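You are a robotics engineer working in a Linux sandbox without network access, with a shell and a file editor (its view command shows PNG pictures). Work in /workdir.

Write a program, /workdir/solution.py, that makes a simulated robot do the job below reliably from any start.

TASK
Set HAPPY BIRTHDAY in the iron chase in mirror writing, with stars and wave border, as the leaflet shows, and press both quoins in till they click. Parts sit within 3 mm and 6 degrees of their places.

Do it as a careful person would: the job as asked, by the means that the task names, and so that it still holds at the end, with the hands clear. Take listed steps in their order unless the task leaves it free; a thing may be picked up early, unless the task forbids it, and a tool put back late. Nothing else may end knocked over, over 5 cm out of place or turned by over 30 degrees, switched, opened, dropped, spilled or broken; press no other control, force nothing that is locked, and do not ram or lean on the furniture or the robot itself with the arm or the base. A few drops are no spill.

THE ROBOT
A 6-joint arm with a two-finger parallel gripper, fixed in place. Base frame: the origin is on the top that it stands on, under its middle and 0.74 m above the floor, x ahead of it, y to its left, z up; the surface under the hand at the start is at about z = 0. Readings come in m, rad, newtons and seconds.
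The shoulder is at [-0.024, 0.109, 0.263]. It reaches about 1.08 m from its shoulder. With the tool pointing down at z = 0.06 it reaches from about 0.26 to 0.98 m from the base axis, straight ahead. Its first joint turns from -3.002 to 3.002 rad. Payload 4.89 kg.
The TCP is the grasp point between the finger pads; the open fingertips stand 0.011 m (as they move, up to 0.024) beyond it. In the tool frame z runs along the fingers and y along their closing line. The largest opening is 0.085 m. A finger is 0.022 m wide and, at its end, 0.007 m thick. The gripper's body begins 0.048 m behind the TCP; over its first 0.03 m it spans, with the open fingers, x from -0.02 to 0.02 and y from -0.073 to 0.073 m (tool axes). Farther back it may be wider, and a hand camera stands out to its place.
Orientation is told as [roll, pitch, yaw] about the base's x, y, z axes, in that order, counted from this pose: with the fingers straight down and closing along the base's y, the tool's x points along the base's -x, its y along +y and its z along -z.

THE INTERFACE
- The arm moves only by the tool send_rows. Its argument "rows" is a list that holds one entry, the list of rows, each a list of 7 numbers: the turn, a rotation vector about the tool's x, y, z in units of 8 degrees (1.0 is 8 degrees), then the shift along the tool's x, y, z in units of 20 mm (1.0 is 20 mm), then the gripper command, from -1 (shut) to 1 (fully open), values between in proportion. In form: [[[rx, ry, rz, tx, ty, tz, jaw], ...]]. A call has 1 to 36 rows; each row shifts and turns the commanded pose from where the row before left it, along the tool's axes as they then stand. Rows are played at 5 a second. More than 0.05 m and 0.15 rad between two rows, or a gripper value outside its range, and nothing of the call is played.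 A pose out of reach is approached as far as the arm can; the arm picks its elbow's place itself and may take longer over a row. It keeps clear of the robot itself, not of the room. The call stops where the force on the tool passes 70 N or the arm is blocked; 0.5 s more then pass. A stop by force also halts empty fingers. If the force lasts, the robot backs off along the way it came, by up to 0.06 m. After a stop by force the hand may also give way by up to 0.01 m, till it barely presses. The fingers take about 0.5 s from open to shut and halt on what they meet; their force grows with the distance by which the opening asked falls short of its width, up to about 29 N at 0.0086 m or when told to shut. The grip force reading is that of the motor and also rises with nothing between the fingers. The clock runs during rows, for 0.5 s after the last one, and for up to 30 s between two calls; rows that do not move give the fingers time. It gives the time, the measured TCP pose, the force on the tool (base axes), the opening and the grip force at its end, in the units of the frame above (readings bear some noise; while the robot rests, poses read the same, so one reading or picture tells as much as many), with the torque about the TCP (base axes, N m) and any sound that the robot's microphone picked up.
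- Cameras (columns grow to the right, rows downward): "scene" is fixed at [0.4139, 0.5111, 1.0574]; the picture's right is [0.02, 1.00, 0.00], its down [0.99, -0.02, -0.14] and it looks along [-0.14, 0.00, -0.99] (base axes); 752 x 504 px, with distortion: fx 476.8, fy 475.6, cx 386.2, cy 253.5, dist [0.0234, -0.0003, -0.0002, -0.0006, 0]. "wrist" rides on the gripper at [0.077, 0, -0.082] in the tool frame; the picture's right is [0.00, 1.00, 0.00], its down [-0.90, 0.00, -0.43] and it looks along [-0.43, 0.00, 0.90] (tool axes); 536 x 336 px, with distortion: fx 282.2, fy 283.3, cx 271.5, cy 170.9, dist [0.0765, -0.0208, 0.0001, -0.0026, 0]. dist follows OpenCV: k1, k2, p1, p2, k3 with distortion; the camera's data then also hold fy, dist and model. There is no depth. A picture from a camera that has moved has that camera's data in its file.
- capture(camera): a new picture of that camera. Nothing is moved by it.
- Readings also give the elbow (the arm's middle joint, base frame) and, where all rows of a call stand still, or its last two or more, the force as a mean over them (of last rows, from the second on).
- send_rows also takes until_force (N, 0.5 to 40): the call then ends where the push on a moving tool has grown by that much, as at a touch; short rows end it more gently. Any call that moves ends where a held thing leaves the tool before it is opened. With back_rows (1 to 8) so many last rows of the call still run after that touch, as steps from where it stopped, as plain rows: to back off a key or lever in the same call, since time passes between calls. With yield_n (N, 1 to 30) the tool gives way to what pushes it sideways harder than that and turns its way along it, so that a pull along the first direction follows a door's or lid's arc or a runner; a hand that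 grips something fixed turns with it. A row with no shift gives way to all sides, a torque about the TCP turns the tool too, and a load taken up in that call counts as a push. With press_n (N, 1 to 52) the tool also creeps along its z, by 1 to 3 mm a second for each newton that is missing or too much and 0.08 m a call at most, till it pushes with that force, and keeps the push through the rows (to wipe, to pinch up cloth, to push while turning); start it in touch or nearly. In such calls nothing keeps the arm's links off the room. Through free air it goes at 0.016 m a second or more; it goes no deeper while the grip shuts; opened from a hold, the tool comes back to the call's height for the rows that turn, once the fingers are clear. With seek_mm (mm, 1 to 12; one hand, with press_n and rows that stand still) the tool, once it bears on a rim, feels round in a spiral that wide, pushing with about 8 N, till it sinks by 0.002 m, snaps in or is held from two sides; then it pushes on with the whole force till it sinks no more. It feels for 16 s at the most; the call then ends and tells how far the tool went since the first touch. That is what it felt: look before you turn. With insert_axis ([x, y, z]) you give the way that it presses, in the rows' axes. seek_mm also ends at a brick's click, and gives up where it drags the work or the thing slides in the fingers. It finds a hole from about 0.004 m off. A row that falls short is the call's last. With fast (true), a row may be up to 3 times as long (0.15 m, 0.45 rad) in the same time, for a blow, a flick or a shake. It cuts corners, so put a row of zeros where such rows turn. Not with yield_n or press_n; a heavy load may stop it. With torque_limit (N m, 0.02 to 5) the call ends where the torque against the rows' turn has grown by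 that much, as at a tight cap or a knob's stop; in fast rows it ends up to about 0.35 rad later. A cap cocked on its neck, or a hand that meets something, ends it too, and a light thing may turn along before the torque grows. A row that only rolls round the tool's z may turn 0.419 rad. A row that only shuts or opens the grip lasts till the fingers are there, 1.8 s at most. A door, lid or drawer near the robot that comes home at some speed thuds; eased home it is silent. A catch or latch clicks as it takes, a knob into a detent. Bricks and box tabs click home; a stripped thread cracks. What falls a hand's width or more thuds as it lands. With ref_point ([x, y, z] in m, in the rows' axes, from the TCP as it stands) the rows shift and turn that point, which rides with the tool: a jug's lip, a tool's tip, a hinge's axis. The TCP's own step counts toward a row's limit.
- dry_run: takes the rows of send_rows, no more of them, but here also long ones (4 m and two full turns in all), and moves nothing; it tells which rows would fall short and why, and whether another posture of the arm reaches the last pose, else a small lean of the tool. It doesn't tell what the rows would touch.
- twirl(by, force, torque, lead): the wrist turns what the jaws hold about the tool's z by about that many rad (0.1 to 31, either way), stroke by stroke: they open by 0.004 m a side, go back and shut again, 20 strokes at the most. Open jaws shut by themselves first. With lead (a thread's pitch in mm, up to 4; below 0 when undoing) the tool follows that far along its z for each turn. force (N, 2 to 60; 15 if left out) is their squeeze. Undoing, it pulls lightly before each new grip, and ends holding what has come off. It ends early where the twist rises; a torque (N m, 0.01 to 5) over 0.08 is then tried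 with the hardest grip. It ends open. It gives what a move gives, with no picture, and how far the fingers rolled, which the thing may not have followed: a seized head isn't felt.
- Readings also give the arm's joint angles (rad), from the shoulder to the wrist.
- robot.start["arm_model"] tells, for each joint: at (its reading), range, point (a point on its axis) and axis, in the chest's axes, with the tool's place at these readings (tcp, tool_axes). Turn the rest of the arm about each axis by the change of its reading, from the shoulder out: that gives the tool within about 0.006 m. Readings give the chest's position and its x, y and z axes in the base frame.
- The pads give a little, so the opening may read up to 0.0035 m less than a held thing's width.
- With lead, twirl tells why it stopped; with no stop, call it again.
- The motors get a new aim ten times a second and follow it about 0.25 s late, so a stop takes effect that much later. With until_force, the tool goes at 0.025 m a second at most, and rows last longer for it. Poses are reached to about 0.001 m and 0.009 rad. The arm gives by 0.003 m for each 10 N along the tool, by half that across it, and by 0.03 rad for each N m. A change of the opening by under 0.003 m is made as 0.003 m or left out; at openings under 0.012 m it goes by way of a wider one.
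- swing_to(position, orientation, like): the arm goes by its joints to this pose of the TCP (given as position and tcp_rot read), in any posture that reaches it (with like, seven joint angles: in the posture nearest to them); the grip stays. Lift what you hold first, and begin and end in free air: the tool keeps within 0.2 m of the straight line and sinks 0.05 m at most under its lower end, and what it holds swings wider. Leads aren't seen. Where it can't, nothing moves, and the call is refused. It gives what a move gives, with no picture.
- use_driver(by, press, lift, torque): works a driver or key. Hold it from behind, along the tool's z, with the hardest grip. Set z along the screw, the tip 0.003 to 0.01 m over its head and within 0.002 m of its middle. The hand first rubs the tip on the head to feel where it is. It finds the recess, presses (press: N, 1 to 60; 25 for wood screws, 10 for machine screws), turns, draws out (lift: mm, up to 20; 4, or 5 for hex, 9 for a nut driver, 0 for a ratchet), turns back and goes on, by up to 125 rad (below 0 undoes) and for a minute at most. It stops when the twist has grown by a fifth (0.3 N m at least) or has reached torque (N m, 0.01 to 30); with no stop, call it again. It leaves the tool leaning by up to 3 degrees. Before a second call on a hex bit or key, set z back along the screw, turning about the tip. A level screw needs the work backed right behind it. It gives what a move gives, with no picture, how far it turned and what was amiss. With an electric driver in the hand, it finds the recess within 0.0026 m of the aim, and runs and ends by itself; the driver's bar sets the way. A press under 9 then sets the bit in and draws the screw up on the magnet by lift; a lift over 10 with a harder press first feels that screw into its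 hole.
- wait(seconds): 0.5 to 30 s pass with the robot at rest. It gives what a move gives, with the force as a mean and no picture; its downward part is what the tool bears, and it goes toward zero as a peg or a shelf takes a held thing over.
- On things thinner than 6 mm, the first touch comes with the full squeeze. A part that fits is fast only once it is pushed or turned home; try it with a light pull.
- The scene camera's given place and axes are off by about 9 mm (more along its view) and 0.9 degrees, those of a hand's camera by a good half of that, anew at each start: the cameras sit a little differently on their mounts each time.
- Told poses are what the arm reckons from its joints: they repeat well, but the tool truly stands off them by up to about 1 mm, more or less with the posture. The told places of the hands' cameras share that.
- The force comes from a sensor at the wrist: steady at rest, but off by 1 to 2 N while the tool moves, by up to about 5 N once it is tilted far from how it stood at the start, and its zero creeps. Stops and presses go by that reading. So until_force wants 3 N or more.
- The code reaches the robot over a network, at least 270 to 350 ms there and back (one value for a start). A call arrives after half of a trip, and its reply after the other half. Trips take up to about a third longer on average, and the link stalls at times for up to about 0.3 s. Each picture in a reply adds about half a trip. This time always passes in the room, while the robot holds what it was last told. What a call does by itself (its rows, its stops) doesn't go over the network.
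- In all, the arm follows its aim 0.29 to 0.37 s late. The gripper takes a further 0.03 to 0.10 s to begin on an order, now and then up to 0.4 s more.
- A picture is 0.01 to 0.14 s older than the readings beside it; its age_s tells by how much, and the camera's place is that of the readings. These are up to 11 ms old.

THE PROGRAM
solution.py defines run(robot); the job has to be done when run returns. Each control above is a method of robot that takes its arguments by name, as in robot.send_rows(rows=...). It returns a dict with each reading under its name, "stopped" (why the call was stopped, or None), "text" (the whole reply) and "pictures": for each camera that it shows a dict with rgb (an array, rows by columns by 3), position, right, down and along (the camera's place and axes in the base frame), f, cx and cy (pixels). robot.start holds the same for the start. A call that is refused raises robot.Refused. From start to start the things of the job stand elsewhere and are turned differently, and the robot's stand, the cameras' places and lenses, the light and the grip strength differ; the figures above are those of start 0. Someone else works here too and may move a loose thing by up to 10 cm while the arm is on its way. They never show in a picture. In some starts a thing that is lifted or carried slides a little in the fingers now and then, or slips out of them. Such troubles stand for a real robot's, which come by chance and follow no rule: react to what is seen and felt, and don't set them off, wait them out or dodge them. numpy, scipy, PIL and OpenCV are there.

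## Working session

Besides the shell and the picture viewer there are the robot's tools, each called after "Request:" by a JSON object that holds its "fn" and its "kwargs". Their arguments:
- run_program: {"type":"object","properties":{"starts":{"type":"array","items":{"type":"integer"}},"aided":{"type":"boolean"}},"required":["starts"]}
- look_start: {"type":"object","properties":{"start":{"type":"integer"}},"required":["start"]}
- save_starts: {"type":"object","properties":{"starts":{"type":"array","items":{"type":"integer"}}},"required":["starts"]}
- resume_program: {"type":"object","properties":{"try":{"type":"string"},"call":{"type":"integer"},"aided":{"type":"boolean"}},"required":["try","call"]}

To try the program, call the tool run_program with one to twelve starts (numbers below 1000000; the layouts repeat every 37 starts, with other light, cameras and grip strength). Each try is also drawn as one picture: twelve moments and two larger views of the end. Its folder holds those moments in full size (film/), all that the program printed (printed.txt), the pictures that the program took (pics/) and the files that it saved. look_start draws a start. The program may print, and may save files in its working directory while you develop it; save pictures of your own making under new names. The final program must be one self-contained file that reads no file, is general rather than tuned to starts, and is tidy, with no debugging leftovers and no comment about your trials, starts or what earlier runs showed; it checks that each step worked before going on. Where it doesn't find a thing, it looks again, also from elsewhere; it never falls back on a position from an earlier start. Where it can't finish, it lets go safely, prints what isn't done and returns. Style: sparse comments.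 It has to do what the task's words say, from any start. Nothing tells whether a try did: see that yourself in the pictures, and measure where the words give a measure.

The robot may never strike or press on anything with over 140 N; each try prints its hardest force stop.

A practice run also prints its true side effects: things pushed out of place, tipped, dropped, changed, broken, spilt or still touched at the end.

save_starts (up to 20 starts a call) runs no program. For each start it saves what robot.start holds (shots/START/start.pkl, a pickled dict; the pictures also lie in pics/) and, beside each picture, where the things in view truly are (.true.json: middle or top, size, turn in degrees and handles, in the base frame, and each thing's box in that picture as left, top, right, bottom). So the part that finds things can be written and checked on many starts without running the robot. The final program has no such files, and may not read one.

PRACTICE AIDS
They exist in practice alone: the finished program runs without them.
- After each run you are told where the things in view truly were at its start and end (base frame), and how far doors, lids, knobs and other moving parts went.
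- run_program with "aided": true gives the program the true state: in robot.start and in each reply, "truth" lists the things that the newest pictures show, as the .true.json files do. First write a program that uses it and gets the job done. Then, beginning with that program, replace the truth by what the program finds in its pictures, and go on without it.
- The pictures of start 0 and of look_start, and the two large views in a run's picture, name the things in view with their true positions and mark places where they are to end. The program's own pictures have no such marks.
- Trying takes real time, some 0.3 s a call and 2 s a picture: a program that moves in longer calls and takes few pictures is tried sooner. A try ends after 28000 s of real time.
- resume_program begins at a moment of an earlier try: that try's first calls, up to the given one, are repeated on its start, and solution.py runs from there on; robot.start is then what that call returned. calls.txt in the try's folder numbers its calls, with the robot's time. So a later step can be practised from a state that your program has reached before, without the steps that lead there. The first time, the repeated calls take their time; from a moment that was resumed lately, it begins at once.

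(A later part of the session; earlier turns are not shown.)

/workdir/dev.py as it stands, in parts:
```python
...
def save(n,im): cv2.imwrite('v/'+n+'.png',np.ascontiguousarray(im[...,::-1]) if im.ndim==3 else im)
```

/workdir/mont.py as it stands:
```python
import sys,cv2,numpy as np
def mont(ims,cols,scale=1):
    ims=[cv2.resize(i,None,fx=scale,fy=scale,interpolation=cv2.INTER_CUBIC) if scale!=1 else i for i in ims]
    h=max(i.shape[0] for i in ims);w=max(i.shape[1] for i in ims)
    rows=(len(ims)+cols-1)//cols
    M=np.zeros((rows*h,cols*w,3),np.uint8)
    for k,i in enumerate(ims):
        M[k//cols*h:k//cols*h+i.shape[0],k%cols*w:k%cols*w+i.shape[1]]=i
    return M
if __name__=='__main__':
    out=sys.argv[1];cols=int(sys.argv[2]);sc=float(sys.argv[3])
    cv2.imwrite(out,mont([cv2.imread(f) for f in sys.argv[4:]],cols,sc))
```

```bash
cd /workdir; ls; cat src/a_base.py; cat src/b_arm.py
```

```text
board1.py
boards.pkl
cal0.pkl
dev.py
exp_lib.py
fit1.py
mont.py
pics
runs
shots
solution.py
src
start0
stats.py
v
"""Sets HAPPY BIRTHDAY in the chase, with stars and wave border, and locks it with both quoins."""
import itertools

import cv2
import numpy as np
from scipy.ndimage import gaussian_filter1d, map_coordinates
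from scipy.spatial.transform import Rotation

MM = 1e-3
DEG = np.pi / 180
EX, EY, EZ = np.eye(3)
DOWN = np.diag([-1.0, 1.0, -1.0])
inv = np.linalg.inv
norm = np.linalg.norm

BOARD_HALF = np.array([370, 145, 4.5]) * MM
CHASE_HALF = np.array([100.6, 84, 9.5]) * MM
LEAFLET_LEAN = 30 * DEG
TRAVEL_FLOOR = 0.05


class Trouble(Exception):
    """A step did not work out."""


def turn(axis, angle):
    return Rotation.from_rotvec(np.asarray(axis, float) * angle).as_matrix()


def pose(R=np.eye(3), p=(0, 0, 0)):
    T = np.eye(4)
    T[:3, :3], T[:3, 3] = R, p
    return T


def shifted(T, d):
    return pose(T[:3, :3], T[:3, 3] + d)


def twist(x):
    return pose(Rotation.from_rotvec(x[:3]).as_matrix(), x[3:])


def untwist(T):
    return np.r_[Rotation.from_matrix(T[:3, :3]).as_rotvec(), T[:3, 3]]


def apply(T, P):
    return np.asarray(P) @ T[:3, :3].T + T[:3, 3]


def unit(v):
    return v / np.maximum(norm(v, axis=-1, keepdims=True), 1e-12)


def align(a, b):
    """The least rotation that takes direction a to direction b."""
    axis = np.cross(a, b)
    return turn(unit(axis), np.arctan2(norm(axis), a @ b))


def lattice(*axes):
    return np.stack(np.meshgrid(*axes, indexing="ij"), -1).reshape(-1, len(axes))


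def corners(half):
    return lattice(*[(-h, h) for h in half])


def box_distance(box, P):
    T, half = box
    d = np.abs((P - T[:3, 3]) @ T[:3, :3]) - half
    return norm(np.maximum(d, 0), axis=-1) + np.minimum(d.max(-1), 0)


def fingertip(opening):
    """How far the fingertips stand beyond the TCP."""
    return np.sqrt(0.0575 ** 2 - (opening / 2 - 0.0057) ** 2) - 0.033


def hand_balls(opening):
    """The hand as balls (x, y, z, radius) in the tool frame."""
    y, z = opening / 2 / MM, fingertip(opening) / MM
    finger = np.vstack([
        lattice(np.linspace(-11, 11, 5), (y, y + 7), (z, z - 6), (0,)),
        lattice((-7.5, 0, 7.5), (y + 3.5,), z - np.array([4, 10, 16, 23, 30]), (3.7,)),
        lattice((-7, 7), (y + 9,), (z - 37,), (7,)),
        lattice((-12, 12), (y + 8,), (z - 46,), (8,)),
        lattice((-8, 8), (y + 25,), (z - 51,), (8,)),
        lattice((-6, 6), (y / 2 + 43,), (z / 2 - 61,), (9,)),
        lattice((-6, 6), (60,), (-73 - y / 3,), (10,)),
        lattice((-8, 8), (y / 2 + 14,), (z / 2 - 62,), (13,))])
    body = np.vstack([
        lattice((0,), (-22, 0, 22), (-78,), (24,)),
        lattice((0,), (0,), (-115, -145, -175, -205), (43,)),
        lattice((-43,), (-7, 7), (-90, -108), (13,)),
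        [(82, 0, -93, 22), (55, 0, -108, 12)]])
    return np.vstack([finger, finger * (1, -1, 1, 1), body]) * MM


class Kinematics:
    """Closed-form model of the arm in its elbow-up posture."""

    def __init__(self, start):
        model = start["arm_model"]
        point, side = np.array(model["point"]), np.array(model["axis"][1])
        tool_z = np.array(model["tool_axes"])[2]
        self.origin = start["chest position"] + point[0]
        self.upper = norm(np.cross(point[3] - point[1], side))
        self.fore = norm(np.cross(point[4] - point[3], side))
        self.offset = (point[6] - point[0]) @ side
        self.neck = norm(np.cross(point[5] - point[6], tool_z))
        self.hand = (model["tcp"] - point[5]) @ tool_z
        self.limits = np.delete(model["range"], 2, 0) + [
            (0.1, -0.1), (0.1, -0.1), (0.25, -0.2), (0.1, -0.1), (3.4, -0.3), (0.06, -0.06)]

    def solve(self, T):
        """Joint angles, whether they are allowed, and the links as balls, for a stack of poses."""
        z = T[:, :3, 2]
        wrist = T[:, :3, 3] - self.hand * z - self.origin
        reach = np.hypot(wrist[:, 0], wrist[:, 1])
        q1 = np.arctan2(wrist[:, 1], wrist[:, 0]) - np.arcsin(np.minimum(self.offset / reach, 1))
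        ahead = np.c_[np.cos(q1), np.sin(q1), 0 * q1]
        side = np.cross(EZ, ahead)
        neck = unit(np.cross(side, z))
        knuckle = wrist + self.neck * neck - self.offset * side
        r, h = (knuckle * ahead).sum(1), knuckle[:, 2]
        bend = (r * r + h * h - self.upper ** 2 - self.fore ** 2) / (2 * self.upper * self.fore)
        q3 = np.arccos(np.clip(bend, -1, 1))
        q2 = np.arctan2(r, h) - np.arctan2(self.fore * np.sin(q3), self.upper + self.fore * np.cos(q3))
        q4 = q2 + q3 - np.arctan2(neck[:, 2], -(neck * ahead).sum(1))
        q5 = np.arccos(np.clip((side * z).sum(1), -1, 1))
        q6 = np.arctan2(-(T[:, :3, 1] * neck).sum(1), (T[:, :3, 0] * neck).sum(1))
        q = np.c_[q1, q2, q3, q4, q5, q6]
        allowed = ((q > self.limits[:, 0]) & (q < self.limits[:, 1])).all(1)
        elbow = self.upper * (ahead * np.sin(q2)[:, None] + EZ * np.cos(q2)[:, None])
        links = [wrist, wrist - 0.02 * z, wrist + 0.05 * neck]
        links += [knuckle + s * side for s in (-0.01, 0.04, 0.09, self.offset)]
        links += [knuckle + s * (elbow - knuckle) for s in (0.15, 0.3, 0.5, 0.75)]
        return q, allowed, np.stack(links, 1) + self.origin

    def with_last_joint(self, T, q6):
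        now = self.solve(T)[0][:, 5]
        return T @ np.array([pose(turn(EZ, a)) for a in q6 - now])


class Arm:
    """Moves the hand, and keeps it and the links off the boxes in self.fixtures."""

    def __init__(self, robot):
        self.robot, self.state = robot, robot.start
        self.model = Kinematics(robot.start)
        self.aim = self.tool
        self.jaw = self.opening
        self.load = np.zeros((0, 4))
        self.fixtures = []

    @property
    def tool(self):
        return pose(Rotation.from_euler("xyz", self.state["tcp_rot"]).as_matrix() @ DOWN, self.state["position"])

    @property
    def opening(self):
        return self.state["opening"]

    @property
    def joints(self):
        return np.delete(self.state["joint angles"], 2)

    def follow(self, path, jaw=None, **options):
        """Plays the poses as rows; gives the reason for a stop, or None."""
        if jaw is not None:
            self.jaw = jaw
        command = float(np.clip(self.jaw / 0.0425 - 1, -1, 1))
        for i in range(0, len(path), 36):
            chain = [self.aim, *path[i:i + 36]]
            steps = [untwist(inv(a) @ b) for a, b in zip(chain, chain[1:])]
            rows = [[*map(float, s[:3] / (8 * DEG)), *map(float, s[3:] / 0.02), command] for s in steps]
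            self.state = self.robot.send_rows(rows=[rows], **options)
            stopped = self.state["stopped"]
            if stopped and "row's line" in stopped:
                self.aim = self.nearest_on(chain)
            elif stopped or "press_n" in options:
                self.aim = self.tool
            else:
                self.aim = chain[-1]
            if stopped:
                return stopped
        return None

    def nearest_on(self, chain):
        here, spots = self.tool[:3, 3], []
        for a, b in zip(chain, chain[1:]):
            d = b[:3, 3] - a[:3, 3]
            spots.append(shifted(a, d * np.clip((here - a[:3, 3]) @ d / max(d @ d, 1e-12), 0, 1)))
        return min(spots, key=lambda T: norm(T[:3, 3] - here))

    @staticmethod
    def line(start, end, step=0.03):
        spin = Rotation.from_matrix(start[:3, :3].T @ end[:3, :3]).as_rotvec()
        d = end[:3, 3] - start[:3, 3]
        n = int(max(norm(d) / step, norm(spin) / 0.13)) + 1
        return [pose(start[:3, :3] @ turn(spin, s), start[:3, 3] + d * s) for s in np.arange(1, n + 1) / n]

    def move(self, goal, step=0.03, jaw=None, **options):
        return self.follow(self.line(self.aim, goal, step), jaw, **options)

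    def grip(self, opening):
        self.follow([self.aim] * 2, opening)

    def settle(self, goal, across, tolerance):
        """Corrects the aim till the tool is measured at the goal in the given direction."""
        for _ in range(4):
            error = (goal[:3, 3] - self.tool[:3, 3]) @ across
            if abs(error) < tolerance:
                break
            self.move(shifted(self.aim, across * error * 0.8))

    def clearance(self, poses, opening, boxes=(), floor=0.0, load=None):
        """The least gap of hand and links to their surroundings for each pose; -1 out of reach."""
        poses = np.asarray(poses)
        _, allowed, links = self.model.solve(poses)
        balls = hand_balls(opening) if load is None else np.vstack([hand_balls(opening), load])
        gap = np.full(len(poses), -1.0)
        if not allowed.any():
            return gap
        poses, links = poses[allowed], links[allowed]
        P = np.concatenate([balls[:, :3] @ poses[:, :3, :3].transpose(0, 2, 1) + poses[:, None, :3, 3], links], 1)
        radius = np.r_[balls[:, 3], np.full(links.shape[1], 0.058)]
        least = (P[..., 2] - radius).min(1) - floor
        lowest = (P[..., 2] - radius).min(0)
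        for box in [*self.fixtures, *boxes]:
            near = lowest < box[0][2, 3] + np.abs(box[0][2, :3]) @ box[1] + 0.03
            if near.any():
                least = np.minimum(least, (box_distance(box, P[:, near]) - radius[near]).min(1))
        column = np.hypot(*(P[:, :len(balls), :2] - self.model.origin[:2]).T).T - balls[:, 3] - 0.09
        gap[allowed] = np.minimum(least, column.min(1))
        return gap

    def sweep(self, start, end):
        """A path round the base on which the last joint turns evenly and so stays in its range."""
        q6 = self.model.solve(np.array([start, end]))[0][:, 5]
        a, b = (complex(*(T[:2, 3] - self.model.origin[:2])) for T in (start, end))
        tilt = Rotation.from_matrix(align(start[:3, 2], end[:3, 2])).as_rotvec()
        n = int(max(norm(end[:3, 3] - start[:3, 3]) / 0.04, np.hypot(norm(tilt), q6[1] - q6[0]) / 0.13)) + 1
        while True:
            s = np.arange(n + 1) / n
            bowed = (abs(a) + (abs(b) - abs(a)) * s) * unit(np.c_[(a + (b - a) * s).real, (a + (b - a) * s).imag]).T
            places = np.c_[bowed.T + self.model.origin[:2], start[2, 3] + (end[2, 3] - start[2, 3]) * s]
            path = np.array([pose(turn(tilt, t) @ start[:3, :3], p) for t, p in zip(s, places)])
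            path = self.model.with_last_joint(path, q6[0] + (q6[1] - q6[0]) * s)
            steps = np.array([untwist(inv(p) @ q) for p, q in zip(path, path[1:])])
            excess = max(norm(steps[:, :3], axis=1).max() / 0.145, norm(steps[:, 3:], axis=1).max() / 0.045)
            if excess < 1 or n > 200:
                return list(path[1:])
            n = int(n * min(excess, 2)) + 1

    def route(self, goal, boxes=()):
        """A free path to the goal, straight if it can be, else by way of higher or more open places."""
        opening = max(self.opening, self.jaw)

        def gaps(path):
            return self.clearance(path, opening, boxes, TRAVEL_FLOOR, self.load)

        def eased(T, rise, pull):
            out = T[:3, 3] - self.model.origin
            reach = norm(out[:2])
            inward = unit(out * (1, 1, 0)) * (np.clip(reach, 0.45, 0.7) - reach)
            away = self.fixtures[0][0][:3, 1] * (-1, -1, 0) if self.fixtures else 0
            upright = align(T[:3, 2], unit(T[:3, 2] * (1 - pull) - EZ * pull))
            return pose(upright @ T[:3, :3], T[:3, 3] + EZ * rise + pull * (inward + 0.08 * away))

        needed = min(0.008, gaps([goal])[0] - 0.001)
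        best = (-np.inf, None)
        for rise, pull in ((0, 0), (0.04, 0), (0.03, 0.5), (0.1, 0.5), (0.06, 1), (0.16, 1)):
            stops = [self.aim, goal]
            if rise:
                stops[1:1] = eased(self.aim, rise, pull), eased(goal, rise, pull)
            path = [T for a, b in zip(stops, stops[1:]) for T in self.sweep(a, b)]
            gap = gaps([self.aim] + path)
            leaving = np.cumprod(np.r_[True, (np.diff(gap) > 0) | (gap[1:] == -1)] & (gap < needed)).astype(bool)
            least = gap[~leaving].min() if not leaving.all() else -1
            if least >= needed:
                return path
            best = max(best, (least, path), key=lambda entry: entry[0])
        if best[0] < 0:
            raise Trouble("no free path")
        return best[1]

    def travel(self, goal, boxes=(), jaw=None):
        if jaw is not None:
            self.jaw = jaw
        stopped = self.follow(self.route(goal, boxes))
        if stopped:
            raise Trouble(stopped)
        miss = untwist(inv(self.aim) @ self.tool)
        if norm(miss[3:]) > 0.006:
            raise Trouble("the arm fell short")
        self.aim = self.aim @ twist(0.15 * miss)

    def effort(self, poses):
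        """Roughly the seconds that it takes to get to each pose."""
        q = self.model.solve(np.asarray(poses))[0]
        return (np.abs(q - self.joints) * (2, 1, 1, 1.2, 1.2, 1.4)).max(1)
```

```bash
cd /workdir; cat src/exp_survey.py; cat dev.py; cat board1.py; ls runs; ls runs/007_start22; head -30 runs/007_start22/calls.txt
```

```text
import pickle
from scipy.spatial.transform import Rotation as Rot
def camT(p):
    R=np.c_[p['right'],p['down'],p['along']];U,_,V=np.linalg.svd(R)
    return pose(U@V,p['position'])
app=apply
def Rz(a): return turn(EZ,a*DEG)
def proj(p,Tco,P):
    X=app(Tco,P);x=X[...,0]/X[...,2];y=X[...,1]/X[...,2];k1,k2,p1,p2,k3=p['dist']
    r=x*x+y*y;g=1+r*(k1+r*(k2+r*k3))
    return np.stack([p['f']*(x*g+2*p1*x*y+p2*(r+2*x*x))+p['cx'],p['fy']*(y*g+p1*(r+2*y*y)+2*p2*x*y)+p['cy']],-1)
def find_board(p):
    s=0.006;T=pose(np.eye(3),[0.2,0,0.009])
    xs=np.arange(-1.0,1.0,s);ys=np.arange(-1.2,1.2,s);X,Y=np.meshgrid(xs,ys);P=np.stack([X+.2,Y,X*0+.009],-1)
    Tc=inv(camT(p));C=app(Tc,P);uv=proj(p,Tc,P).astype(np.float32)
    ok=(C[...,2]>.2)&(np.hypot(C[...,0],C[...,1])<1.1*C[...,2])&(uv[...,0]>0)&(uv[...,1]>0)&(uv[...,0]<751)&(uv[...,1]<503)
    im=np.log(cv2.remap(cv2.GaussianBlur(p['rgb'],(0,0),1),uv[...,0],uv[...,1],1).astype(np.float32)+8)
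    w=np.clip((im[...,0]-im[...,2]-.25)/.1,-1,1)*ok
    wood=np.maximum(w,0).astype(np.float32)
    best=(-1e9,)
    g=np.arange(-80,81)*s;U,V=np.meshgrid(g,g)
    for a in np.arange(-90,90,2.):
        c,sn=np.cos(np.radians(a)),np.sin(np.radians(a))
        d=np.maximum(np.abs(U*c+V*sn)-.365,np.abs(-U*sn+V*c)-.145)
        k=(np.clip(-d/s,-1,1)*(np.abs(d)<.04)).astype(np.float32)
        r=cv2.filter2D(wood,-1,k,borderType=cv2.BORDER_CONSTANT);i=np.unravel_index(r.argmax(),r.shape)
        if r[i]>best[0]:best=(r[i],a,P[i])
    _,a,c=best
    if np.cos(np.radians(a))*c[0]+np.sin(np.radians(a))*c[1]<0:a+=180
    return pose(Rz(a),c),best[0]
def run(robot):
    arm=Arm(robot);log=[]
    q=arm.model.solve(arm.tool[None])[0][0];print('ik',(q-arm.joints).round(3))
    B,_=find_board(robot.start['pictures']['scene'])
    mount=inv(arm.tool)@camT(robot.start['pictures']['wrist'])
    arm.fixtures=[(B@pose(turn(EX,-LEAFLET_LEAN),(-.02,.168,-.009))@pose(p=(0,.05,.15)),np.array([.27,.05,.16])),(pose(p=(.02,0,0)),np.array([.155,.2,.045]))]
    def look(t,d,dist,tag,rolls=range(0,360,15)):
        c=[]
        for r in rolls:
            R=align(-EZ,d)@B[:3,:3]@turn(EZ,r*DEG)@DOWN
            c.append(pose(R,t-d*dist)@inv(mount))
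        c=np.array(c);g=arm.clearance(c,.085,(),TRAVEL_FLOOR)
        cost=arm.effort(c)+3*(1+c[:,2,2])+100*(g<.008)
        i=cost.argmin()
        if cost[i]>100:print('no view',tag);return
        try:arm.travel(c[i])
        except Trouble as e:print('trouble',e,tag);return
        e=np.abs(arm.model.solve(arm.tool[None])[0][0]-arm.joints).max()
        if e>.03:print('ik',e)
        r=robot.capture(camera='wrist');log.append((tag,{k:v for k,v in arm.state.items() if k not in('pictures','truth')},r['pictures']['wrist'],r.get('truth')))
    for x,y in[(-.33,-.17),(-.165,-.17),(0,-.17),(.165,-.17),(.33,-.17),(.33,.05),(.165,.05),(0,.05),(-.165,.05),(-.33,.05)]:
        look(apply(B,[x,y,0]),-EZ,.26,'survey')
    T=robot.start['truth'];T=sorted(T[1:],key=lambda t:-t['tilt'])[:5]
    for t in T:
        p=np.array(t['centre'])
        look(p,-EZ,.17,'top '+t['name'])
        look(p,unit(B[:3,1]*.8-EZ),.17,'obl '+t['name'])
    for x in(-.15,.15):look(apply(B,[x,.12,0.01]),unit(B[:3,1]*.4-EZ),.17,'q')
    pickle.dump((robot.start,B,log),open('log.pkl','wb'))
import numpy as np, cv2, pickle
from scipy.spatial.transform import Rotation as Rot
from mont import mont
def pose(R=np.eye(3),p=(0,0,0)):
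    T=np.eye(4);T[:3,:3]=R;T[:3,3]=p;return T
def Rz(a): return Rot.from_euler('z',a,degrees=True).as_matrix()
def Ry(a): return Rot.from_euler('y',a,degrees=True).as_matrix()
def Rx(a): return Rot.from_euler('x',a,degrees=True).as_matrix()
def tw(x): return pose(Rot.from_rotvec(x[:3]).as_matrix(),x[3:6])
def app(T,P): return P@T[:3,:3].T+T[:3,3]
def camT(p):
    R=np.c_[p['right'],p['down'],p['along']];U,_,V=np.linalg.svd(R)
    return pose(U@V,p['position'])
def proj(p,Tco,P):
    X=app(Tco,P);x=X[...,0]/X[...,2];y=X[...,1]/X[...,2];k1,k2,p1,p2,k3=p['dist']
    r=x*x+y*y;g=1+r*(k1+r*(k2+r*k3))
    return np.stack([p['f']*(x*g+2*p1*x*y+p2*(r+2*x*x))+p['cx'],p['fy']*(y*g+p1*(r+2*y*y)+2*p2*x*y)+p['cy']],-1)
def rect(p,Tco,w,h,s,z=0):
    xs=np.arange(-w/2,w/2+1e-9,s);ys=np.arange(h/2,-h/2-1e-9,-s)
    X,Y=np.meshgrid(xs,ys);uv=proj(p,Tco,np.stack([X,Y,X*0+z],-1)).astype(np.float32)
    return cv2.remap(p['rgb'],uv[...,0],uv[...,1],cv2.INTER_CUBIC)
inv=np.linalg.inv
def save(n,im): cv2.imwrite('v/'+n+'.png',np.ascontiguousarray(im[...,::-1]) if im.ndim==3 else im)
from dev import *
import time
def find_board(p):
    s=0.006;T=pose(np.eye(3),[0.2,0,0.009])
    xs=np.arange(-1.0,1.0,s);ys=np.arange(-1.2,1.2,s);X,Y=np.meshgrid(xs,ys);P=np.stack([X+.2,Y,X*0+.009],-1)
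    Tc=inv(camT(p));C=app(Tc,P);uv=proj(p,Tc,P).astype(np.float32)
    ok=(C[...,2]>.2)&(np.hypot(C[...,0],C[...,1])<1.1*C[...,2])&(uv[...,0]>0)&(uv[...,1]>0)&(uv[...,0]<751)&(uv[...,1]<503)
    im=np.log(cv2.remap(cv2.GaussianBlur(p['rgb'],(0,0),1),uv[...,0],uv[...,1],1).astype(np.float32)+8)
    w=np.clip((im[...,0]-im[...,2]-.25)/.1,-1,1)*ok
    wood=np.maximum(w,0).astype(np.float32)
    best=(-1e9,)
    g=np.arange(-80,81)*s;U,V=np.meshgrid(g,g)
    for a in np.arange(-90,90,2.):
        c,sn=np.cos(np.radians(a)),np.sin(np.radians(a))
        d=np.maximum(np.abs(U*c+V*sn)-.365,np.abs(-U*sn+V*c)-.145)
        k=(np.clip(-d/s,-1,1)*(np.abs(d)<.04)).astype(np.float32)
        r=cv2.filter2D(wood,-1,k,borderType=cv2.BORDER_CONSTANT);i=np.unravel_index(r.argmax(),r.shape)
        if r[i]>best[0]:best=(r[i],a,P[i])
    _,a,c=best
    if np.cos(np.radians(a))*c[0]+np.sin(np.radians(a))*c[1]<0:a+=180
    return pose(Rz(a),c),best[0]
if __name__=='__main__':
  ims=[];B={}
  for s in range(37):
    d=pickle.load(open(f'shots/{s}/start.pkl','rb'));p=d['pictures']['scene']
    T,sc=find_board(p);B[s]=T
    print(s,T[:2,3].round(3),round(np.degrees(np.arctan2(T[1,0],T[0,0]))),int(sc),app(inv(T),np.array([.06,0,0]))[:2].round(3))
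    im=rect(p,inv(camT(p))@T,.94,.6,0.0015).copy()
    im=np.clip(im*(190/np.percentile(im,95)),0,255).astype(np.uint8)
    cv2.putText(im,str(s),(5,20),0,.7,(255,255,0),2)
    ims.append(im)
  pickle.dump(B,open('boards.pkl','wb'))
  save('a',mont(ims[:15],3));save('b',mont(ims[15:27],3));save('c',mont(ims[27:],3))
002_start1
004_start0
005_start0
006_start0
007_start1
007_start15
007_start2
007_start22
007_start25
007_start31
007_start36
007_start4
007_start5
007_start6
007_start8
007_start9
calls.txt
film
film.png
log.pkl
pics
printed.txt
solution.py
1 2.4 s send_rows
2 4.5 s send_rows
3 5.8 s send_rows
4 7.1 s send_rows
5 8.3 s send_rows
6 11.1 s send_rows
7 13.1 s send_rows
8 14.4 s send_rows
9 15.8 s send_rows
10 17.1 s send_rows
11 20.7 s send_rows
12 22.4 s send_rows
13 26.3 s send_rows
14 27.9 s send_rows
15 32.3 s send_rows
16 33.9 s send_rows
17 35.1 s send_rows
18 39.3 s send_rows
19 42.2 s send_rows
20 42.5 s capture
21 45.0 s send_rows
22 45.4 s capture
23 48.1 s send_rows
24 48.5 s capture
25 50.6 s send_rows
26 50.9 s capture
27 53.3 s send_rows
```

View /workdir/runs/007_start22/film.png

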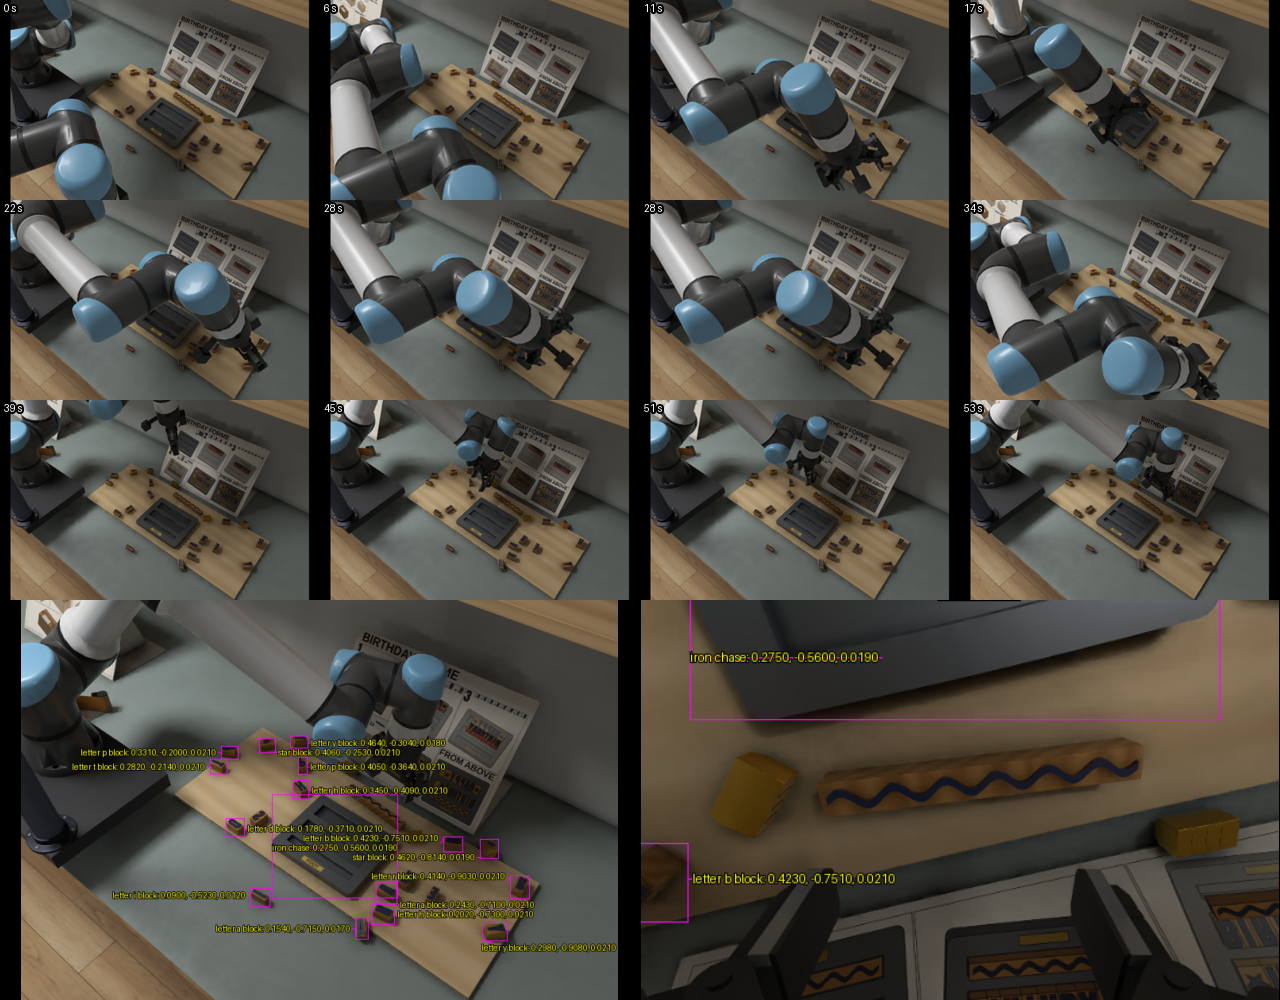

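View /workdir/runs/007_start6/film.png

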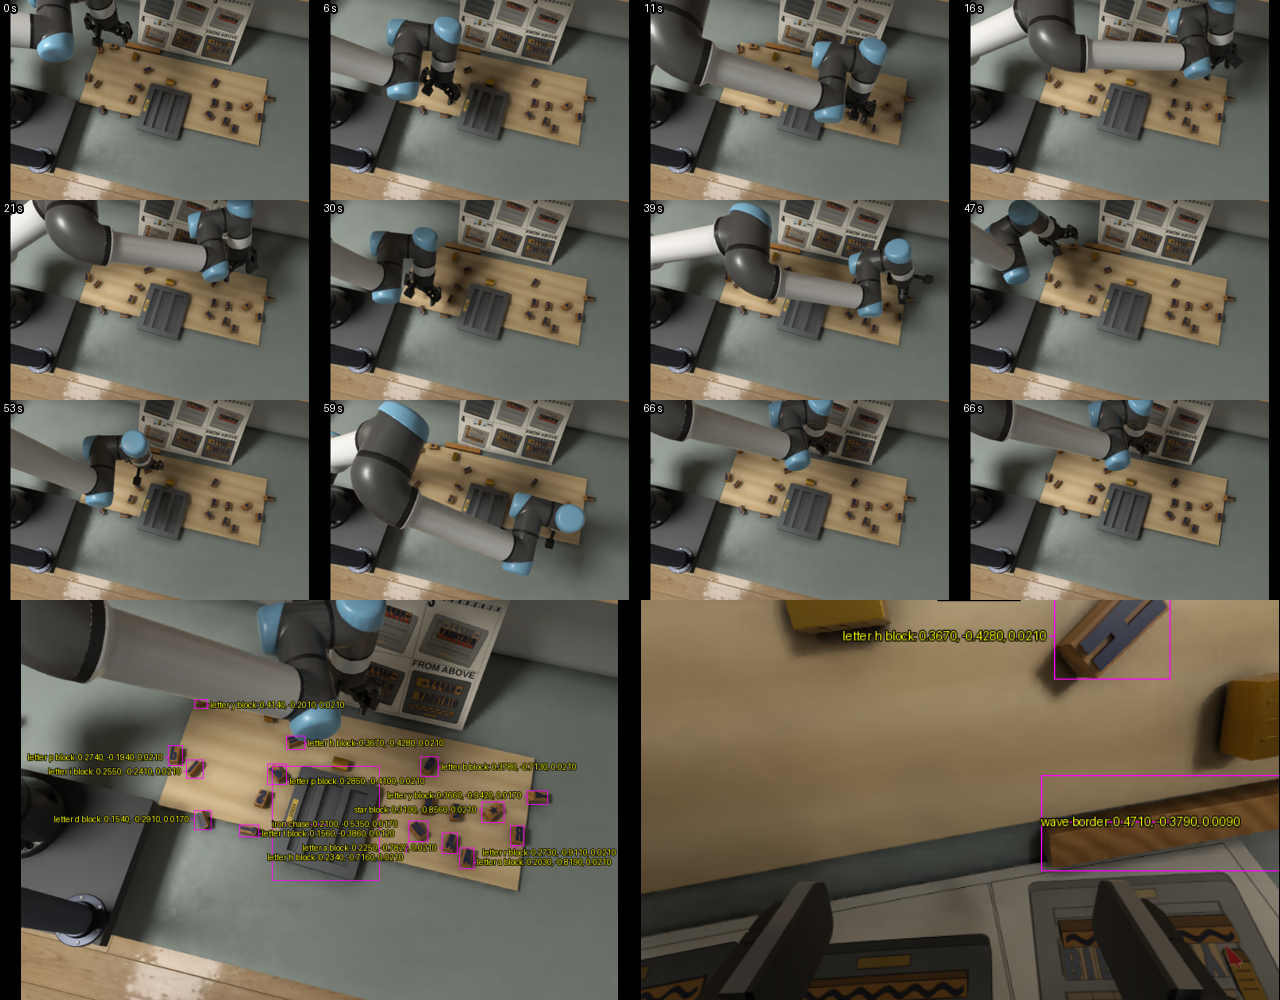

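```bash
cd /workdir; cat runs/007_start22/printed.txt | head -30; cat runs/007_start6/printed.txt; python3 -c "
import pickle,numpy as np
for s in range(37):
    d=pickle.load(open(f'shots/{s}/start.pkl','rb'));print(s,d['position'],d['tcp_rot'],d['joint angles'])
"
```

```text
ik [ 0.001  0.    -0.    -0.    -0.     0.001]
trouble the arm fell short survey
trouble the arm fell short survey
trouble the arm fell short survey
trouble the arm fell short survey
trouble the arm fell short survey
trouble the arm fell short survey
trouble the arm fell short survey
trouble the arm fell short survey
trouble the arm fell short survey
trouble the arm fell short survey
trouble the arm fell short top star block
trouble the arm fell short obl star block
trouble the arm fell short top letter y block
trouble the arm fell short obl letter y block
trouble the arm fell short top letter a block
trouble the arm fell short obl letter a block
trouble stopped in row 14: the arm was blocked; the commanded pose is now the measured one top star block
trouble stopped in row 7: the arm was blocked (upper arm on something outside); the commanded pose is now the measured one q
ik [ 0.001  0.     0.     0.001 -0.    -0.   ]
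trouble stopped in row 4: the arm was blocked (upper arm on something outside); the commanded pose is now the measured one survey
trouble stopped in row 2: the arm was blocked (upper arm on something outside); the commanded pose is now the measured one survey
trouble stopped in row 2: the arm was blocked (upper arm on something outside); the commanded pose is now the measured one survey
trouble stopped in row 2: the arm was blocked (upper arm on something outside); the commanded pose is now the measured one survey
trouble the arm fell short top letter y block
no view obl letter y block
trouble stopped in row 8: the arm was blocked (upper arm on something outside); the commanded pose is now the measured one top star block
trouble stopped in row 5: the arm was blocked (upper arm on something outside); the commanded pose is now the measured one q
0 [0.3479, 0.3928, 0.2829] [0.0, 0.0, 0.001] [0.66, 0.028, 0.0, 1.972, 1.998, 1.571, 0.658]
1 [-0.0969, 0.4952, 0.2292] [0.0, 0.0, 0.0] [1.616, 0.169, 0.0, 1.969, 2.138, 1.571, 1.618]
2 [0.1859, -0.5319, 0.3271] [0.0, 0.0, 0.0] [-1.587, 0.131, 0.0, 1.738, 1.869, 1.571, -1.585]
3 [0.2984, -0.3788, 0.2894] [0.0, 0.0, 0.0] [-1.312, -0.077, 0.0, 2.056, 1.977, 1.571, -1.312]
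4 [0.0482, 0.5046, 0.3544] [0.0, 0.0, 0.0] [1.326, 0.014, 0.0, 1.792, 1.806, 1.571, 1.326]
5 [0.3322, -0.3688, 0.3057] [0.0, 0.002, 0.002] [-1.23, -0.066, 0.0, 2.0, 1.934, 1.573, -1.232]
6 [0.3492, -0.3212, 0.2647] [0.0, -0.002, 0.0] [-1.155, -0.089, 0.0, 2.136, 2.047, 1.569, -1.154]
7 [0.5407, -0.2179, 0.2748] [-0.002, 0.0, 0.0] [-0.682, 0.133, 0.0, 1.88, 2.014, 1.573, -0.682]
8 [-0.0382, -0.5594, 0.3441] [0.0, 0.001, 0.0] [-1.983, 0.169, 0.0, 1.648, 1.817, 1.571, -1.983]
9 [0.3114, 0.3975, 0.3057] [0.0, 0.0, 0.002] [0.717, -0.037, 0.0, 1.972, 1.937, 1.571, 0.716]
10 [-0.0297, 0.3878, 0.298] [0.0, 0.002, -0.002] [1.454, -0.218, 0.0, 2.149, 1.93, 1.569, 1.456]
11 [0.5087, -0.2944, 0.2752] [0.0, -0.002, -0.002] [-0.833, 0.152, 0.0, 1.857, 2.009, 1.571, -0.831]
12 [0.4518, 0.0771, 0.2706] [-0.002, 0.002, 0.002] [-0.147, -0.183, 0.0, 2.197, 2.011, 1.573, -0.148]
13 [0.3868, 0.0308, 0.3119] [0.0, 0.0, 0.0] [-0.326, -0.44, 0.0, 2.251, 1.812, 1.571, -0.326]
14 [0.2239, 0.5778, 0.2845] [0.0, 0.0, 0.0] [1.07, 0.288, 0.0, 1.658, 1.946, 1.571, 1.07]
15 [0.541, 0.0616, 0.2304] [0.0, 0.0, 0.002] [-0.154, 0.087, 0.0, 2.061, 2.149, 1.571, -0.155]
16 [0.3094, 0.4155, 0.3257] [-0.002, 0.0, 0.002] [0.75, -0.017, 0.0, 1.899, 1.881, 1.573, 0.749]
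17 [0.3547, 0.5078, 0.3364] [-0.002, 0.0, 0.0] [0.815, 0.22, 0.0, 1.606, 1.826, 1.573, 0.815]
18 [-0.1432, -0.7626, 0.3292] [0.0, 0.0, 0.0] [-2.002, 0.737, 0.0, 0.85, 1.587, 1.571, -2.002]
19 [0.6389, -0.0024, 0.276] [0.0, 0.0, 0.0] [-0.237, 0.248, 0.0, 1.735, 1.983, 1.571, -0.239]
20 [0.345, 0.266, 0.2677] [0.002, 0.0, -0.002] [0.4, -0.208, 0.0, 2.225, 2.016, 1.569, 0.401]
21 [0.3416, -0.4438, 0.2541] [0.0, 0.0, 0.0] [-1.264, 0.152, 0.0, 1.916, 2.068, 1.571, -1.264]
22 [-0.1869, -0.7529, 0.272] [0.0, 0.0, 0.0] [-2.058, 0.761, 0.0, 0.955, 1.716, 1.571, -2.058]
23 [-0.0347, -0.5234, 0.2813] [0.0, 0.0, 0.0] [-2.005, 0.134, 0.0, 1.859, 1.993, 1.571, -2.005]
24 [0.4089, -0.3768, 0.3414] [0.0, 0.0, 0.0] [-1.087, 0.042, 0.0, 1.798, 1.84, 1.571, -1.087]
25 [0.2755, 0.4895, 0.2763] [0.0, 0.0, 0.002] [0.902, 0.148, 0.0, 1.857, 2.005, 1.571, 0.901]
26 [0.5243, 0.132, 0.2839] [0.0, 0.0, 0.0] [-0.005, 0.016, 0.0, 1.981, 1.997, 1.571, -0.005]
27 [0.3201, -0.4605, 0.308] [0.0, 0.0, -0.002] [-1.312, 0.103, 0.0, 1.82, 1.925, 1.573, -1.311]
28 [0.383, -0.0623, 0.2293] [-0.002, 0.0, 0.0] [-0.609, -0.337, 0.0, 2.423, 2.086, 1.573, -0.607]
29 [0.1932, 0.5661, 0.335] [0.0, 0.0, 0.0] [1.108, 0.208, 0.0, 1.627, 1.834, 1.571, 1.108]
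30 [0.424, -0.1854, 0.3527] [0.0, 0.0, 0.002] [-0.805, -0.23, 0.0, 2.012, 1.782, 1.571, -0.808]
31 [-0.0521, 0.3841, 0.2685] [0.0, 0.0, 0.0] [1.513, -0.18, 0.0, 2.201, 2.021, 1.571, 1.513]
32 [0.3457, -0.4407, 0.2702] [0.0, 0.0, 0.0] [-1.253, 0.131, 0.0, 1.894, 2.026, 1.571, -1.253]
33 [0.5203, 0.2101, 0.2302] [0.002, 0.0, -0.002] [0.161, 0.138, 0.0, 2.005, 2.142, 1.569, 0.162]
34 [-0.1213, -0.7664, 0.2735] [0.0, 0.0, 0.0] [-1.974, 0.747, 0.0, 0.976, 1.723, 1.573, -1.974]
35 [0.2302, 0.3857, 0.2295] [0.0, 0.0, 0.0] [0.833, -0.066, 0.0, 2.218, 2.154, 1.571, 0.833]
36 [0.0992, 0.4694, 0.329] [0.002, 0.0, 0.0] [1.199, -0.054, 0.0, 1.927, 1.873, 1.571, 1.199]
```

```bash
cd /workdir; cat > /tmp/a.py <<'E'
import sys;sys.path.insert(0,'/workdir')
from dev import *
ims=[]
for s in [0,2,3,5,6,8,11,15,22,12,7,19]:
    d=pickle.load(open(f'shots/{s}/start.pkl','rb'));p=d['pictures']['scene']
    im=p['rgb'].copy();im=np.clip(im*(200/np.percentile(im,97)),0,255).astype(np.uint8)
    cv2.putText(im,str(s),(5,30),0,1,(255,255,0),2);ims.append(im)
    print(s,np.round(p['position'],2))
save('a',mont(ims,3,0.75))
E
python3 /tmp/a.py; cat runs/007_start6/calls.txt | head -40
```

```text
0 [0.41 0.51 1.06]
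2 [-0.14 -0.98  0.87]
3 [-0.02 -1.01  0.91]
5 [ 0.6  -0.85  0.88]
6 [-0.07 -0.59  1.03]
8 [-0.12 -1.04  0.83]
11 [ 0.43 -0.34  1.05]
15 [ 0.56 -0.95  0.88]
22 [-0.25 -0.95  0.92]
12 [0.67 0.05 1.07]
7 [-0.1  -0.23  0.77]
19 [ 1.07 -0.05  0.83]
1 3.2 s send_rows
2 3.6 s capture
3 5.7 s send_rows
4 6.1 s capture
5 8.3 s send_rows
6 8.6 s capture
7 10.7 s send_rows
8 11.1 s capture
9 13.1 s send_rows
10 13.4 s capture
11 15.8 s send_rows
12 16.2 s capture
13 18.9 s send_rows
14 21.2 s send_rows
15 23.5 s send_rows
16 25.9 s send_rows
17 29.5 s send_rows
18 29.9 s capture
19 32.6 s send_rows
20 32.9 s capture
21 38.7 s send_rows
22 41.9 s send_rows
23 47.0 s send_rows
24 47.3 s capture
25 49.7 s send_rows
26 50.0 s capture
27 52.9 s send_rows
28 53.2 s capture
29 56.2 s send_rows
30 56.5 s capture
31 59.2 s send_rows
32 59.5 s capture
33 63.1 s send_rows
34 63.5 s capture
35 66.2 s send_rows
```

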